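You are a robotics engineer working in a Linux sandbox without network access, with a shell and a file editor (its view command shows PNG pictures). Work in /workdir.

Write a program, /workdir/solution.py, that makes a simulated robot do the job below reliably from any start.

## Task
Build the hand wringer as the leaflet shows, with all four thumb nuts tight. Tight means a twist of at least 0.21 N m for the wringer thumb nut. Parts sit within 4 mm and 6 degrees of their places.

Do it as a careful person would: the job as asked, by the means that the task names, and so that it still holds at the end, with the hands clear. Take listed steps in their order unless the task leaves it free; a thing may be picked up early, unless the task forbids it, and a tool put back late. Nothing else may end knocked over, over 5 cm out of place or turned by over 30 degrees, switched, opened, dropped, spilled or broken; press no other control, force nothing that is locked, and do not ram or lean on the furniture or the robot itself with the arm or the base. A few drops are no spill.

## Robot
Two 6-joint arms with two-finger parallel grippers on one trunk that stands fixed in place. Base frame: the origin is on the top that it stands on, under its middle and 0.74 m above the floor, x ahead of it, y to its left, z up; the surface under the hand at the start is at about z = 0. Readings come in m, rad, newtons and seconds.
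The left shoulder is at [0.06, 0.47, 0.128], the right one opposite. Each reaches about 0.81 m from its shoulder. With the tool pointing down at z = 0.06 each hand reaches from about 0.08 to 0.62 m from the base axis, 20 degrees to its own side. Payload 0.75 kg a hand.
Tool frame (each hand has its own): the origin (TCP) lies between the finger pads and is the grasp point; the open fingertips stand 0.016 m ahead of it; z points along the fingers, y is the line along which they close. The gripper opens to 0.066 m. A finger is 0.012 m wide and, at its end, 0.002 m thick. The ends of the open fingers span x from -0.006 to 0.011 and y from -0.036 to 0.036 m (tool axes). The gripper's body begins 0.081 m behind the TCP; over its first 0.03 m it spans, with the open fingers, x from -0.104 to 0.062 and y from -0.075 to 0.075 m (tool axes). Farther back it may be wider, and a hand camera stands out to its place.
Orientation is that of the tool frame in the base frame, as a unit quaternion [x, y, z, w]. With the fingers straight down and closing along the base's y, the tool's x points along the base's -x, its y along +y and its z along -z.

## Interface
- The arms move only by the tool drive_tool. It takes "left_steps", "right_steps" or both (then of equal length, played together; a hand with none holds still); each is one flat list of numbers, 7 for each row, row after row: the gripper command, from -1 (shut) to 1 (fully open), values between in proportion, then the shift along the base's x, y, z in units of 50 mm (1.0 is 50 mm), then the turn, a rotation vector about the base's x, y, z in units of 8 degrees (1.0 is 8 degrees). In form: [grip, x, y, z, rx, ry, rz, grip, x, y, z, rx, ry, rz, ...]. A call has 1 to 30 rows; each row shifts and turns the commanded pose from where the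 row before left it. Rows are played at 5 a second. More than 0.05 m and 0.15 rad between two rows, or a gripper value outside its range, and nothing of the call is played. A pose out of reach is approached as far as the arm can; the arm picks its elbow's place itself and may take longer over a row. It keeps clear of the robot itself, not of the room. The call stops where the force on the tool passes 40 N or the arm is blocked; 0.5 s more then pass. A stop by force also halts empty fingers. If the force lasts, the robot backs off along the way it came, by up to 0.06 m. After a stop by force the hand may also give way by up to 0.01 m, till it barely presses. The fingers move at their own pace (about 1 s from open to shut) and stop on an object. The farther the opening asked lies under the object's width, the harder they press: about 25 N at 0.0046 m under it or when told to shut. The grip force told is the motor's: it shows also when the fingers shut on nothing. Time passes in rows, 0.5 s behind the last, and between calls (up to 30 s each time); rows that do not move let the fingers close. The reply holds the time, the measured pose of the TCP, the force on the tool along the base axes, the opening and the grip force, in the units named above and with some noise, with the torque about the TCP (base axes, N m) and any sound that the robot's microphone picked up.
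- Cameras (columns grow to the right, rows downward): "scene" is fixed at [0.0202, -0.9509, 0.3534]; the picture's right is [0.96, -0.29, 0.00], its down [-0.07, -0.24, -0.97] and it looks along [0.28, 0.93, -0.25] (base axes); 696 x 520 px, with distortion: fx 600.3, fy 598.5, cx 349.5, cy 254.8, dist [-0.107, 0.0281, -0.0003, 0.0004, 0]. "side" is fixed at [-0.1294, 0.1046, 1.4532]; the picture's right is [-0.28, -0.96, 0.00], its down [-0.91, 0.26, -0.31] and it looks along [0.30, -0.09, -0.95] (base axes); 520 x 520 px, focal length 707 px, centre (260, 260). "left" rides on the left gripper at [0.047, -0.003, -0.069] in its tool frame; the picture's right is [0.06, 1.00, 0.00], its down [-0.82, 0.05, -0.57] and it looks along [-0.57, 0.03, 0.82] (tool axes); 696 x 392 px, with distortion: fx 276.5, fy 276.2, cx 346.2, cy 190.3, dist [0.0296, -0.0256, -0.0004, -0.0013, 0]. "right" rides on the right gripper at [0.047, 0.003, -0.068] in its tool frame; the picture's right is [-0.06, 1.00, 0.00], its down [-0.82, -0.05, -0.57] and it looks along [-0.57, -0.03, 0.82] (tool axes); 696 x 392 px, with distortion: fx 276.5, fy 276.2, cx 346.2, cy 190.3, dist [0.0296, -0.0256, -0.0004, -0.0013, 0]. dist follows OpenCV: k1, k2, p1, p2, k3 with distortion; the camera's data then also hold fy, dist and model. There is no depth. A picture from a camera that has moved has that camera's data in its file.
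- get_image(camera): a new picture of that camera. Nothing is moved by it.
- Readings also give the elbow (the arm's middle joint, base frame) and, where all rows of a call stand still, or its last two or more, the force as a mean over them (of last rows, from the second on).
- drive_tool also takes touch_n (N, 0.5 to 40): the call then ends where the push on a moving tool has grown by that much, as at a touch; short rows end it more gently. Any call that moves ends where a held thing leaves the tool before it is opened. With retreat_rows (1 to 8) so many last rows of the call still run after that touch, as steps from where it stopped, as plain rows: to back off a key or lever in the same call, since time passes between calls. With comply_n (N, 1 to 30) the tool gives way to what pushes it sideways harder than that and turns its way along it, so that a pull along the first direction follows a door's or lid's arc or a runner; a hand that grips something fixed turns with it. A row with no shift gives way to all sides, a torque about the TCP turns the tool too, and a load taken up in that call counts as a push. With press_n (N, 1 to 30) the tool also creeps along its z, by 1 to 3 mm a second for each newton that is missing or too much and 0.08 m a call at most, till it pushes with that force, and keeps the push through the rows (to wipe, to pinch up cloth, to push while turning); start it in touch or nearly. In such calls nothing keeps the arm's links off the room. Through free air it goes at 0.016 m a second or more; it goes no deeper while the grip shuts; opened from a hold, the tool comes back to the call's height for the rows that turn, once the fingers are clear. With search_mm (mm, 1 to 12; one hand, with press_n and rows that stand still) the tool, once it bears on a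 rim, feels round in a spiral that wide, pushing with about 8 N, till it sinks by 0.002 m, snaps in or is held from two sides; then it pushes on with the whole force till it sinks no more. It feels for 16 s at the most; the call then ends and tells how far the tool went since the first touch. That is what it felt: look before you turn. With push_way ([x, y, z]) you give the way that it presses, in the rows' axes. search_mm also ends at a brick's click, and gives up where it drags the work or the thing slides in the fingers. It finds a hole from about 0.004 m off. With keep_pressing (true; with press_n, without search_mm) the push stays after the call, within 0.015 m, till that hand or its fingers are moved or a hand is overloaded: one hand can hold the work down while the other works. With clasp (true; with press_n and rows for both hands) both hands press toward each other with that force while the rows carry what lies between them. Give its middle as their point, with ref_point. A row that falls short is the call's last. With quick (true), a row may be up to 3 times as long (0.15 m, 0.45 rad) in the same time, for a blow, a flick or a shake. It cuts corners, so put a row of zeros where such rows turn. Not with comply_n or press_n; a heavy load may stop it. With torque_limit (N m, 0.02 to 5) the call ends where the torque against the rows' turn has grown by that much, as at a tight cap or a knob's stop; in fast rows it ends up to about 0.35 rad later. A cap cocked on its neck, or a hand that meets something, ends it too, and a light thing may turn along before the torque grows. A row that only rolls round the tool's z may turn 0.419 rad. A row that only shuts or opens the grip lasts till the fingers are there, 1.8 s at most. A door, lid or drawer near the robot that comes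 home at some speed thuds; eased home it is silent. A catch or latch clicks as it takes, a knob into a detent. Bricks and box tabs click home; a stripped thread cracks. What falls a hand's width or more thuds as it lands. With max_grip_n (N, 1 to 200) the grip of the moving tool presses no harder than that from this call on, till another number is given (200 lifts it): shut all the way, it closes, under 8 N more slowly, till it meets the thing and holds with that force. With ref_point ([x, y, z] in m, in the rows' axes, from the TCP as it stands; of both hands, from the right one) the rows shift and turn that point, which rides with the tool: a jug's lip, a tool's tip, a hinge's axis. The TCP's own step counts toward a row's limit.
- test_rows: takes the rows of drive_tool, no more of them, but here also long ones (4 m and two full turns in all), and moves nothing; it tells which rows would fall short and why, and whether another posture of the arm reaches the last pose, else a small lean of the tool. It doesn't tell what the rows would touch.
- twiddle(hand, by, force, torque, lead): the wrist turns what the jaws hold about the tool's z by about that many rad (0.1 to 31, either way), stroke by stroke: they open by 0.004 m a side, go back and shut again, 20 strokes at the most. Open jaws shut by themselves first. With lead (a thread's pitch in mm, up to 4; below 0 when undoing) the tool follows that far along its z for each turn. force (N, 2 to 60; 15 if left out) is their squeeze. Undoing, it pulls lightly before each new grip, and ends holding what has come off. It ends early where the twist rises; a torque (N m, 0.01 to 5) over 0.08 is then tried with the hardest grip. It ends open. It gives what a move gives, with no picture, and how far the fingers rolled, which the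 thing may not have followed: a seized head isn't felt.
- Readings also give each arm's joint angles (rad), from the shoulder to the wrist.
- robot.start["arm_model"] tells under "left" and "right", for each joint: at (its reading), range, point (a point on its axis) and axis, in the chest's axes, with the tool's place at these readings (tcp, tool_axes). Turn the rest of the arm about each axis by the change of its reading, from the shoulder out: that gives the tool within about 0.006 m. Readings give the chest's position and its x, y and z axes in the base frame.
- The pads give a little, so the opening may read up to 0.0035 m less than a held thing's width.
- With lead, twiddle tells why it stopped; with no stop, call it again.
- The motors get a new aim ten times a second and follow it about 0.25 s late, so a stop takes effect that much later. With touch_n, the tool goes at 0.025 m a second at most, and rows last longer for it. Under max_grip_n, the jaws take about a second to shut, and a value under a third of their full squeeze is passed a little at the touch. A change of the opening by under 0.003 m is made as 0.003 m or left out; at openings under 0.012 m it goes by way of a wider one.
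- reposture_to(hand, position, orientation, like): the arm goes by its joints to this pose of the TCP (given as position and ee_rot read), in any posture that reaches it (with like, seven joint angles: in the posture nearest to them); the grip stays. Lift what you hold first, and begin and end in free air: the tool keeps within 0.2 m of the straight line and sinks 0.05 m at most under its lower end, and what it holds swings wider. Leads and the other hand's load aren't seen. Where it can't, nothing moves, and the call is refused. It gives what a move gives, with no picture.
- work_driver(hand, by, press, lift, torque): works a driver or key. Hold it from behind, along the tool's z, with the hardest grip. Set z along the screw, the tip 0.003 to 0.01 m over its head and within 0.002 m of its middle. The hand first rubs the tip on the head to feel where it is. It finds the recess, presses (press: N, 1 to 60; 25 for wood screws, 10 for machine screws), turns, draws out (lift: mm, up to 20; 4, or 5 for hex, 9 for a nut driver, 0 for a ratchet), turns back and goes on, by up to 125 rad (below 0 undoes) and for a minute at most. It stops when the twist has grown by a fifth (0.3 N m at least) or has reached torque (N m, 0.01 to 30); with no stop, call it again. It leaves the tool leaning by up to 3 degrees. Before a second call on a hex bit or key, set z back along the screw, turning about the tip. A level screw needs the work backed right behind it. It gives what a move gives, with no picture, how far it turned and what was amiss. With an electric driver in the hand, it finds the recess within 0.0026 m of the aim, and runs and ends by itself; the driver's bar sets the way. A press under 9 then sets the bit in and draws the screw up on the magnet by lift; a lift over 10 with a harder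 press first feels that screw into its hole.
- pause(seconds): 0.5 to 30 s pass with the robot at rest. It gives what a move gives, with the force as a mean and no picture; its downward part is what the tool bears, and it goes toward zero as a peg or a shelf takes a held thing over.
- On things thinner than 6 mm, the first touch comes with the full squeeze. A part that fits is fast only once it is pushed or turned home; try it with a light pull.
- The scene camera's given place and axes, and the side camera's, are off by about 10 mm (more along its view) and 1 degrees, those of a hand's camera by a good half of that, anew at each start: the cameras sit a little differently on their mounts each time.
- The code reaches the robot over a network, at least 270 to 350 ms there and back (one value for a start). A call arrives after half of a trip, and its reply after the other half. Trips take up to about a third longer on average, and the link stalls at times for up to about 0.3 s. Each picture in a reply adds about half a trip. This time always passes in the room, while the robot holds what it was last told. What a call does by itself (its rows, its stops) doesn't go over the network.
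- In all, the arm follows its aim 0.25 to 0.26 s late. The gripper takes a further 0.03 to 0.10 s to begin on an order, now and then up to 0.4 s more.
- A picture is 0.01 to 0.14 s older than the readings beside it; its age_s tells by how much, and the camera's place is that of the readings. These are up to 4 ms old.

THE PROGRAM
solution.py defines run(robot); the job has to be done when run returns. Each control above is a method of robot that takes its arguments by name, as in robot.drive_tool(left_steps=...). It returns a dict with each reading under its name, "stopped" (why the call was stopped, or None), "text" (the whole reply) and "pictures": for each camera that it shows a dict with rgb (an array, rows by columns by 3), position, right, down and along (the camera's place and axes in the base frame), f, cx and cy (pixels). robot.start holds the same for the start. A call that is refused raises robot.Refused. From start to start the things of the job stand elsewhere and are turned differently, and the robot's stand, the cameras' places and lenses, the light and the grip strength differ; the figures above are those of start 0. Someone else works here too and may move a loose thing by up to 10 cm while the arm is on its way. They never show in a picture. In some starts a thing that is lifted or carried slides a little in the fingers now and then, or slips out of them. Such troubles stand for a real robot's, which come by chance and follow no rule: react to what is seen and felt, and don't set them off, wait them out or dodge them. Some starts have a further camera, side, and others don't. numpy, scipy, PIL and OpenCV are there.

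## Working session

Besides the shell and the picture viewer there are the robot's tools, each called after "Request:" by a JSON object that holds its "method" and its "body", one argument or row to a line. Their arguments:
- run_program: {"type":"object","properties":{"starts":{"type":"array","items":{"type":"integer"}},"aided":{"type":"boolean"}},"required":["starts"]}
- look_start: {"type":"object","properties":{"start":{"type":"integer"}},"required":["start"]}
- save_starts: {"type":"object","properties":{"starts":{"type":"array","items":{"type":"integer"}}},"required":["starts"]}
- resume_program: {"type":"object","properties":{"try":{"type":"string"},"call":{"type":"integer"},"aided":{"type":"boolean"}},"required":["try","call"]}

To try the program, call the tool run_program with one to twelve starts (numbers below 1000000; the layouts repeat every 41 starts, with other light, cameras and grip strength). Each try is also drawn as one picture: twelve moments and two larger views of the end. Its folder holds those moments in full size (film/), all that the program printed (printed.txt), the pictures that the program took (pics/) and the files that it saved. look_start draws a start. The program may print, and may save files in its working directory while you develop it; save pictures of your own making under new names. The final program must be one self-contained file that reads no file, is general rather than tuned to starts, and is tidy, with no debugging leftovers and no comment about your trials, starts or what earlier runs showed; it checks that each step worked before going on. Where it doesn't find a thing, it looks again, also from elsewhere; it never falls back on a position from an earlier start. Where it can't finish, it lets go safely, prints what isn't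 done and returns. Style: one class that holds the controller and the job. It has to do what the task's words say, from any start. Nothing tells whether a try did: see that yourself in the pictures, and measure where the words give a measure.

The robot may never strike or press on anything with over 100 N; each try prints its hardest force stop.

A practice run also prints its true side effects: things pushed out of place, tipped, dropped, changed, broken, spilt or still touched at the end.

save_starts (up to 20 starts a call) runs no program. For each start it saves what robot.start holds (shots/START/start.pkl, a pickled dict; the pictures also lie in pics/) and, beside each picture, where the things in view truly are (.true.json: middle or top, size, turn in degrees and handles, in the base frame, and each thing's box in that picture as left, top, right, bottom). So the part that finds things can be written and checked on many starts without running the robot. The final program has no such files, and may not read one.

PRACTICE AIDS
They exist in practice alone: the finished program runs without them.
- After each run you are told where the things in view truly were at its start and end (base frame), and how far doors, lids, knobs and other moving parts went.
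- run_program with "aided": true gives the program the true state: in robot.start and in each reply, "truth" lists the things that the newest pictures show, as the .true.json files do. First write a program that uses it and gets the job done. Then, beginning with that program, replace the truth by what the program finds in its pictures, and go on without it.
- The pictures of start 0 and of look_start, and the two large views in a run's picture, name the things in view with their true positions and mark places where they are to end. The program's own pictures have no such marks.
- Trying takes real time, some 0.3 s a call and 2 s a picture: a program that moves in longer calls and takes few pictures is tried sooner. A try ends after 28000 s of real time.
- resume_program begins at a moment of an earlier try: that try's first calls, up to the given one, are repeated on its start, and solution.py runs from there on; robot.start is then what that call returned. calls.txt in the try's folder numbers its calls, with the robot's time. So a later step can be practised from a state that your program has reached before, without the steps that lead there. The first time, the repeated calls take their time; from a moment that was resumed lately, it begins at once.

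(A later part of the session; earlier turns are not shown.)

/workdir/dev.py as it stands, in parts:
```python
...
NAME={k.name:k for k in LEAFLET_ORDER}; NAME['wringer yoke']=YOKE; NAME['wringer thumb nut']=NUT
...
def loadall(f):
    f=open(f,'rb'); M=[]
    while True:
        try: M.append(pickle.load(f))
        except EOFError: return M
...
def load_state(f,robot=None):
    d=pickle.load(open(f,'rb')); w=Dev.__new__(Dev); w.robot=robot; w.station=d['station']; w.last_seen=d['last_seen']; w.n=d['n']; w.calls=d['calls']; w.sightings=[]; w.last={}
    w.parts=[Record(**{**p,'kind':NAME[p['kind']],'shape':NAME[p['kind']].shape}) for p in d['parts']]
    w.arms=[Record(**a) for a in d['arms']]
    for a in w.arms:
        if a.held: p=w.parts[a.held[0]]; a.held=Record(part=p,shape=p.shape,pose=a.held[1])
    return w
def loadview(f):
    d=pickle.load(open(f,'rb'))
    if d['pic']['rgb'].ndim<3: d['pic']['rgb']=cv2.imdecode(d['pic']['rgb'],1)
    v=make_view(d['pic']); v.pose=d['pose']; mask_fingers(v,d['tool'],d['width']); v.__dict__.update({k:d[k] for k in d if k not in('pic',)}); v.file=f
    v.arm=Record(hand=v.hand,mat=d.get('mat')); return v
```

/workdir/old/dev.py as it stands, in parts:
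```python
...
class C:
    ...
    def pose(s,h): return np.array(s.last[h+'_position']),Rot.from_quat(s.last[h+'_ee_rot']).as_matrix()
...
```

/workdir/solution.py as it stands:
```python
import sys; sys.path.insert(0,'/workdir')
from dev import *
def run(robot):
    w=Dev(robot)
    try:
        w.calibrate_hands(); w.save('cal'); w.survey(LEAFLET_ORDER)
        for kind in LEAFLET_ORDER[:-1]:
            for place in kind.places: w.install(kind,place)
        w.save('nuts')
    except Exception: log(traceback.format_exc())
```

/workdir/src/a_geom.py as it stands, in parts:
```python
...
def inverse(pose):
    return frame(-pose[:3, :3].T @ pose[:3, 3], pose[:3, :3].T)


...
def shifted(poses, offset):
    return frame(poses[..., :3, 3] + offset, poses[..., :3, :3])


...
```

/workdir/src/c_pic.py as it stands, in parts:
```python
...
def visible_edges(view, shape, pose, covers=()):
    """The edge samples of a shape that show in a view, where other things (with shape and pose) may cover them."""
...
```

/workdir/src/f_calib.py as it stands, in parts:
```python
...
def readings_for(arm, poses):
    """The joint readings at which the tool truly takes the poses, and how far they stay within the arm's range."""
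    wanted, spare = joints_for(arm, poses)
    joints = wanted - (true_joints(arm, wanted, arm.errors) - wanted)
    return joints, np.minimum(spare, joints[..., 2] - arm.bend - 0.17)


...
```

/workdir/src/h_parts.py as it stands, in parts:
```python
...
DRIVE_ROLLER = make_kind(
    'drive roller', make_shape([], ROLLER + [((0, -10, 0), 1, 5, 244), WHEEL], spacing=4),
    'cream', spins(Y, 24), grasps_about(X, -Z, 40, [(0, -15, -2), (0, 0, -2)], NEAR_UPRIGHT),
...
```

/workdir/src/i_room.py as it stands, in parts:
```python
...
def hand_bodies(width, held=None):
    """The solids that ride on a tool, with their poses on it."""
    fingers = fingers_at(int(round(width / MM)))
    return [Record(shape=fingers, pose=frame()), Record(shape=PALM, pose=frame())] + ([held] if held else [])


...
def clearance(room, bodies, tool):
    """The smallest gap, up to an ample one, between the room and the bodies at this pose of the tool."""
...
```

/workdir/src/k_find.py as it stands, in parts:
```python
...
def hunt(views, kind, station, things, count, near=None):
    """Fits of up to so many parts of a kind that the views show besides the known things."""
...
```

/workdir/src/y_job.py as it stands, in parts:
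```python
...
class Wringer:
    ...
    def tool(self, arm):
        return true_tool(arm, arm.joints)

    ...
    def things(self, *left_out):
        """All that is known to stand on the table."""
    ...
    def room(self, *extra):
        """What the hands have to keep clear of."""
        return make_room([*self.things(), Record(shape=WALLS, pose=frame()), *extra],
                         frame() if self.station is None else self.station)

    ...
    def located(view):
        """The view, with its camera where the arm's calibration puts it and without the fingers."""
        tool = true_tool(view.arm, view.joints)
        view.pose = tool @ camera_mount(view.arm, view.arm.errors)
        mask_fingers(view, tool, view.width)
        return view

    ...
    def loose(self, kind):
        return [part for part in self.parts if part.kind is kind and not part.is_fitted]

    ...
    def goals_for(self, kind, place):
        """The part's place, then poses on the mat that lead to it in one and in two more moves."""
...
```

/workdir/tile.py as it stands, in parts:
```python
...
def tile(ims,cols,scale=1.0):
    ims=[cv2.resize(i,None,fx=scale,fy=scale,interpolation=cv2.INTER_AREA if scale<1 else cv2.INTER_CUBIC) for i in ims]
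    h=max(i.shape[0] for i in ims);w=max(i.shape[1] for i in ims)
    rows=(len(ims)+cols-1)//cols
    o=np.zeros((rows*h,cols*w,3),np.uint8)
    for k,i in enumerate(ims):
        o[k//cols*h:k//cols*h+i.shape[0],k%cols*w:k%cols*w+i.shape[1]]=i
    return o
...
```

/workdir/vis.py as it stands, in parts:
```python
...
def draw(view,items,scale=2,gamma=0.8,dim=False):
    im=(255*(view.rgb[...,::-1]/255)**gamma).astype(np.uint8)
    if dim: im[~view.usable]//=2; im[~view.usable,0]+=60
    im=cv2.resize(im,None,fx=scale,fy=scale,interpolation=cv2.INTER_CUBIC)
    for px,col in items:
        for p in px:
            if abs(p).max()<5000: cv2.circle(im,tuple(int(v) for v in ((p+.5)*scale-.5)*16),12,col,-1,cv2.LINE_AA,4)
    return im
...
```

View /tmp/o.png

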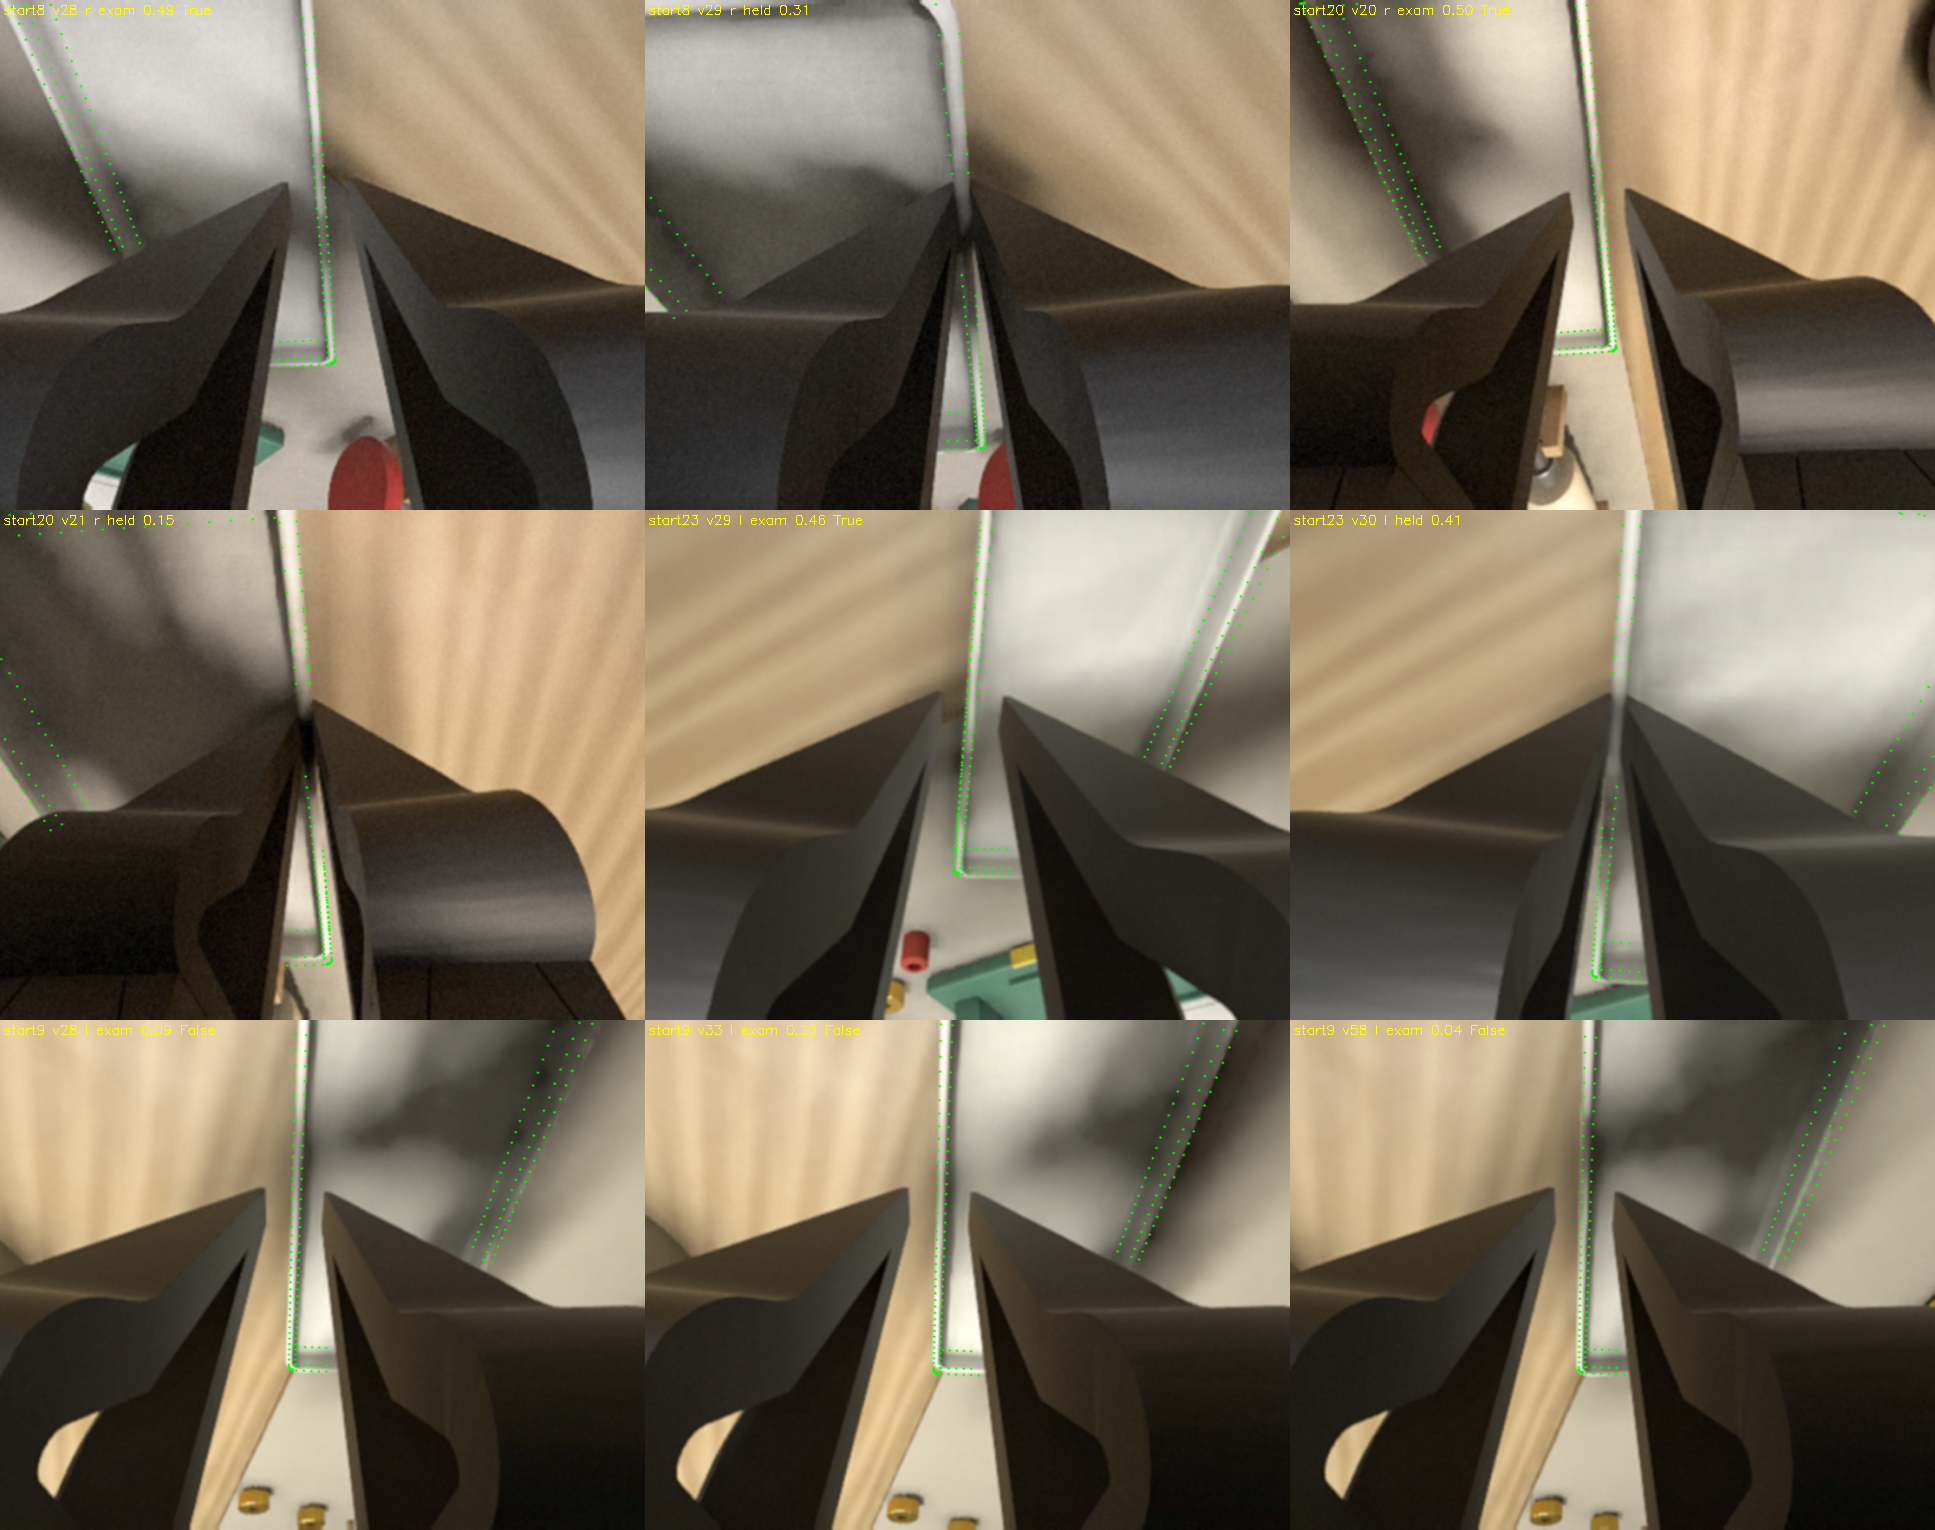

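```bash
cd /workdir; cat >> dev.py <<'E'
def world_at(run,n,state=None):
    """a Dev as it stood at view n"""
    run=run if 'start' in run else run.replace('_','_start')
    v=loadview(f'/workdir/runs/{run}/view{n:03d}.pkl'); w=load_state(f'/workdir/runs/{run}/state_cal.pkl')
    w.parts=[Record(kind=NAME[k],shape=NAME[k].shape,pose=P,is_fitted=f) for k,P,f in v.parts]
    A=w.arms[v.hand=='right']; A.joints=v.joints; A.width=v.width; v.arm=A; w.located(v)
    if v.held:
        k=NAME[v.held[0]]; p=min(w.loose(k),key=lambda p:np.linalg.norm(p.pose[:3,3]-v.tool[:3,3])); A.held=Record(part=p,shape=p.shape,pose=v.held[1])
    return w,A,v
E
cat > tmp_a.py <<'E'
from dev import *
os.chdir('/tmp')
w,A,v=world_at('011_23',30); A.held.pose=inverse(v.tool)@loadall('/workdir/runs/011_start23/fits.pkl')[-1][3]
print(A.held.pose)
g=next(w.goals_for(PAN,PAN.places[0])); room=w.room()
for P in g.poses:
    T=P@inverse(A.held.pose); print(T[:3,3]-w.station[:3,3],T[:3,2],readings_for(A,T),[round(clearance(room,hand_bodies(.011),shifted(T,o))*1e3,1) for o in [0*Z,*g.way]])
ims=[]
V=[world_at('011_9',n)[2] for n in range(12,16)]; w=world_at('011_9',12)[0]
TRIED.clear(); F=hunt(V,DRIVE_ROLLER,w.station,w.things(),1,w.last_seen['drive roller'])
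for k,f in TRIED[:6]: ims.append(draw(f.view,[(visible_edges(f.view,k.shape,f.pose).pixels,(0,255,0))],1)); cv2.putText(ims[-1],'%.2f %.2f %.2f'%(f.rating,f.support,f.share),(5,20),0,.6,(0,255,255))
cv2.imwrite('/tmp/o.png',tile(ims,3,.9))
E
python tmp_a.py
```

```text
[[ 0.002  0.999  0.032 -0.035]
 [ 0.999 -0.001 -0.041  0.041]
 [-0.041  0.032 -0.999  0.018]
 [ 0.     0.     0.     1.   ]]
[-0.04   0.035  0.044] [-0.041  0.033 -0.999] (array([-0.923,  0.819,  0.878, -0.018,  1.518,  0.71 ]), np.float64(0.4047456300920519)) [np.float64(-1.3), 15.0, np.float64(1.2), np.float64(-1.3)]
[ 0.04  -0.035  0.044] [ 0.041 -0.033 -0.999] (array([-0.896,  1.185,  0.194,  0.007,  1.733, -2.404]), np.float64(-0.518396721314607)) [np.float64(-1.3), 15.0, np.float64(1.2), np.float64(-1.3)]
```

View /tmp/o.png

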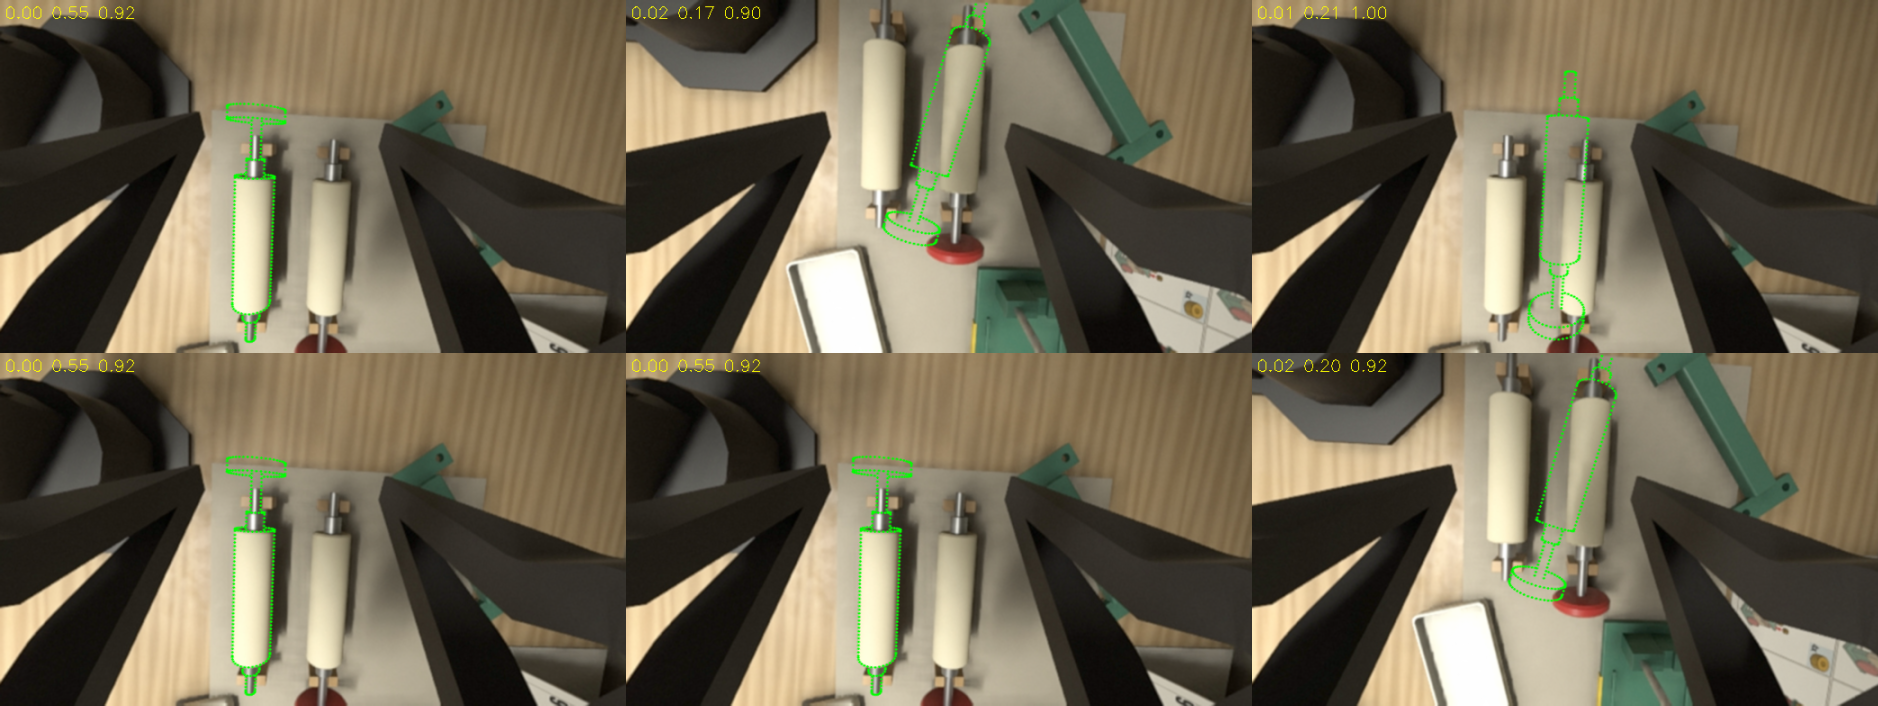

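```bash
cd /workdir; ls; wc -l src/*.py dev.py solution.py; cat solution.py; cat dev.py
```

```text
__pycache__
cache
crop.py
dev.py
kin.py
models.py
old
p1.py
pics
runs
sheet.py
shots
solution.py
src
start0
t9.py
tile.py
tmp_a.py
truth.py
u1.py
u2.py
u3.py
u4.py
u5.py
u6.py
u7.py
u8.py
u9.py
v
v1.py
v2.py
vis.py
   86 src/a_geom.py
  134 src/b_shape.py
  161 src/c_pic.py
   70 src/d_arm.py
   41 src/e_fingers.py
   61 src/f_calib.py
   62 src/g_search.py
  141 src/h_parts.py
   85 src/i_room.py
  153 src/j_plan.py
  191 src/k_find.py
  441 src/y_job.py
   93 dev.py
   10 solution.py
 1729 total
import sys; sys.path.insert(0,'/workdir')
from dev import *
def run(robot):
    w=Dev(robot)
    try:
        w.calibrate_hands(); w.save('cal'); w.survey(LEAFLET_ORDER)
        for kind in LEAFLET_ORDER[:-1]:
            for place in kind.places: w.install(kind,place)
        w.save('nuts')
    except Exception: log(traceback.format_exc())
"""dev helpers used from a throw-away solution.py"""
import vis
from vis import *
import time,os,copy,traceback
NAME={k.name:k for k in LEAFLET_ORDER}; NAME['wringer yoke']=YOKE; NAME['wringer thumb nut']=NUT
def log(*a): print(*a,file=open('log.txt','a'))
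def mm(v): return (np.asarray(v)*1e3).round(1)
def st6(a,b):
    e=step_between(a,b); return '%s %s'%(mm(e[:3]),np.degrees(e[3:]).round(1))
def loadall(f):
    f=open(f,'rb'); M=[]
    while True:
        try: M.append(pickle.load(f))
        except EOFError: return M
def mark(view,label,name,pose): pickle.dump((view.n,label,name,pose),open('fits.pkl','ab'))
_fh=vis.fit_held
def _fit_held(view,kind,tool,held,slid):
    f=_fh(view,kind,tool,held,slid); log('  grip v%d %.2f share %.2f'%(view.n,f.rating,f.share),st6(held,aligned(kind,inverse(tool)@f.pose,held)))
    mark(view,'held %.2f'%f.rating,kind.name,f.pose); return f
vis.fit_held=_fit_held
class Dev(Wringer):
    n=0; calls=0; mats=None
    def read(self,reply):
        self.last=reply; return super().read(reply) if 'left_position' in reply else reply
    def follow(self,arm,path,trust=.5,**o):
        un=arm.is_unsure
        super().follow(arm,path,trust,**o)
        e=step_between(linkage(arm,path[-1]).tool,arm.read)
        log('     %s t=%.0f #%d n%d err'%(arm.hand[0],self.last['t'],self.calls,len(path)),mm(e[:3]),mm(arm.joints-path[-1]),np.array(self.last[arm.hand+'_force']),'w%.1f'%(arm.width*1e3),'U'*un)
    def drive(self,arm,rows,**o):
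        r=super().drive(arm,rows,**o); self.calls+=1
        t=r['text']; extra=[l for l in t.split('\n') if 'sound' in l.lower() or 'heard' in l.lower()]
        if r['stopped'] or extra: log('  !! #%d'%self.calls,r['stopped'],extra)
        return r
    def set_opening(self,arm,opening,**o):
        super().set_opening(arm,opening,**o); log('     %s open %.1f -> w%.1f f%.1f'%(arm.hand[0],opening*1e3,arm.width*1e3,self.last[arm.hand+'_finger_force']))
    def snap(self,arm):
        r=self.robot.get_image(camera=arm.hand); self.truth=r.get('truth'); pic=r['pictures'][arm.hand]
        view=make_view(pic); view.arm,view.joints=arm,joints_for(arm,view.pose@inverse(arm.stated))[0]; view.width=arm.width
        self.n+=1; self.calls+=1; view.n=self.n; log('     view',self.n); self.located(view); self.view=view
        pic=dict(pic); pic['rgb']=cv2.imencode('.jpg',pic['rgb'],[1,97,cv2.IMWRITE_JPEG_SAMPLING_FACTOR,cv2.IMWRITE_JPEG_SAMPLING_FACTOR_444])[1]
        pickle.dump(dict(pic=pic,hand=arm.hand,joints=view.joints,width=arm.width,pose=view.pose,tool=true_tool(arm,view.joints),truth=self.truth,station=self.station,mat=arm.mat,n=self.n,
              parts=[(p.kind.name,p.pose,p.is_fitted) for p in self.parts],held=arm.held and (arm.held.part.kind.name,arm.held.pose)),open('view%03d.pkl'%self.n,'wb'))
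        return view
    def examine(self,view,part,reach):
        b=part.pose; ok=super().examine(view,part,reach)
        if reach or not ok or gap_between(b,part.pose)[0]>.004:
            f=rated(view,part.kind,fit_pose(view,part.shape,part.pose,firmness(.01,.01),covers_of(view,self.things(part),part.pose,radius_of(part.shape)),2))
            log('  examine v%d'%view.n,part.kind.name,ok,'%.2f'%f.rating,st6(b,part.pose)); mark(view,'exam %.2f %s'%(f.rating,ok),part.kind.name,part.pose)
        return ok
    def collect(self,views,kind):
        n=len(self.parts); super().collect(views,kind)
        for p in self.parts[n:]: log(' found',p.kind.name,mm(p.pose[:3,3]),'up',p.pose[2,:3].round(2))
    def choose(self,kind,goals):
        t=time.process_time(); p=super().choose(kind,goals); T=p.part.pose@p.grasp
        log(' plan',kind.name,p.arm.hand,'cost %.2f'%p.cost,mm(p.part.pose[:3,3]),'up',p.part.pose[2,:3].round(2),'lean %.0f'%angle_between(T[:3,2],-Z),'w%.0f'%(p.width*1e3),'cpu %.1f'%(time.process_time()-t)); return p
    def take_aim(self,arm,target,offset):
        t=super().take_aim(arm,target,offset); T=self.tool_for(arm,t)
        log('  aim v%d'%self.n,st6(target,t),'lean %.0f'%angle_between(T[:3,2],-Z),'off',mm(self.tool(arm)[:3,3]-T[:3,3]-offset)); mark(self.view,'aim','station',t@inverse(target)@self.station); return t
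    def lower(self,arm,target,height):
        log('  entry',st6(shifted(target,height*Z),self.tool(arm)@arm.held.pose))
        ok=super().lower(arm,target,height); log('  lowered',ok,st6(target,self.tool(arm)@arm.held.pose)); return ok
    def put_down(self,arm,target,way):
        log('  relay to',mm(target[:3,3]),'up',target[2,:3].round(2),'lean %.0f'%angle_between(self.tool_for(arm,target)[:3,2],-Z)); super().put_down(arm,target,way)
    def note(self,e): log(' SETBACK',e)
    def save(self,tag):
        d=dict(calls=self.calls,n=self.n,station=self.station,last_seen=self.last_seen,
               parts=[{**vars(p),'kind':p.kind.name,'shape':None} for p in self.parts],
               arms=[{**vars(a),'held':a.held and ([p is a.held.part for p in self.parts].index(True),a.held.pose)} for a in self.arms])
        pickle.dump(d,open('state_%s.pkl'%tag,'wb')); log('STATE',tag,'call',self.calls,'t %.0f'%self.last.get('t',0),'cpu %.0f'%time.process_time())
    def install(self,kind,place):
        self.save('%s%d'%(kind.name.split()[0],sum(p.kind is kind and p.is_fitted for p in self.parts))); super().install(kind,place)
def load_state(f,robot=None):
    d=pickle.load(open(f,'rb')); w=Dev.__new__(Dev); w.robot=robot; w.station=d['station']; w.last_seen=d['last_seen']; w.n=d['n']; w.calls=d['calls']; w.sightings=[]; w.last={}
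    w.parts=[Record(**{**p,'kind':NAME[p['kind']],'shape':NAME[p['kind']].shape}) for p in d['parts']]
    w.arms=[Record(**a) for a in d['arms']]
    for a in w.arms:
        if a.held: p=w.parts[a.held[0]]; a.held=Record(part=p,shape=p.shape,pose=a.held[1])
    return w
def loadview(f):
    d=pickle.load(open(f,'rb'))
    if d['pic']['rgb'].ndim<3: d['pic']['rgb']=cv2.imdecode(d['pic']['rgb'],1)
    v=make_view(d['pic']); v.pose=d['pose']; mask_fingers(v,d['tool'],d['width']); v.__dict__.update({k:d[k] for k in d if k not in('pic',)}); v.file=f
    v.arm=Record(hand=v.hand,mat=d.get('mat')); return v
def world_at(run,n,state=None):
    """a Dev as it stood at view n"""
    run=run if 'start' in run else run.replace('_','_start')
    v=loadview(f'/workdir/runs/{run}/view{n:03d}.pkl'); w=load_state(f'/workdir/runs/{run}/state_cal.pkl')
    w.parts=[Record(kind=NAME[k],shape=NAME[k].shape,pose=P,is_fitted=f) for k,P,f in v.parts]
    A=w.arms[v.hand=='right']; A.joints=v.joints; A.width=v.width; v.arm=A; w.located(v)
    if v.held:
        k=NAME[v.held[0]]; p=min(w.loose(k),key=lambda p:np.linalg.norm(p.pose[:3,3]-v.tool[:3,3])); A.held=Record(part=p,shape=p.shape,pose=v.held[1])
    return w,A,v
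```

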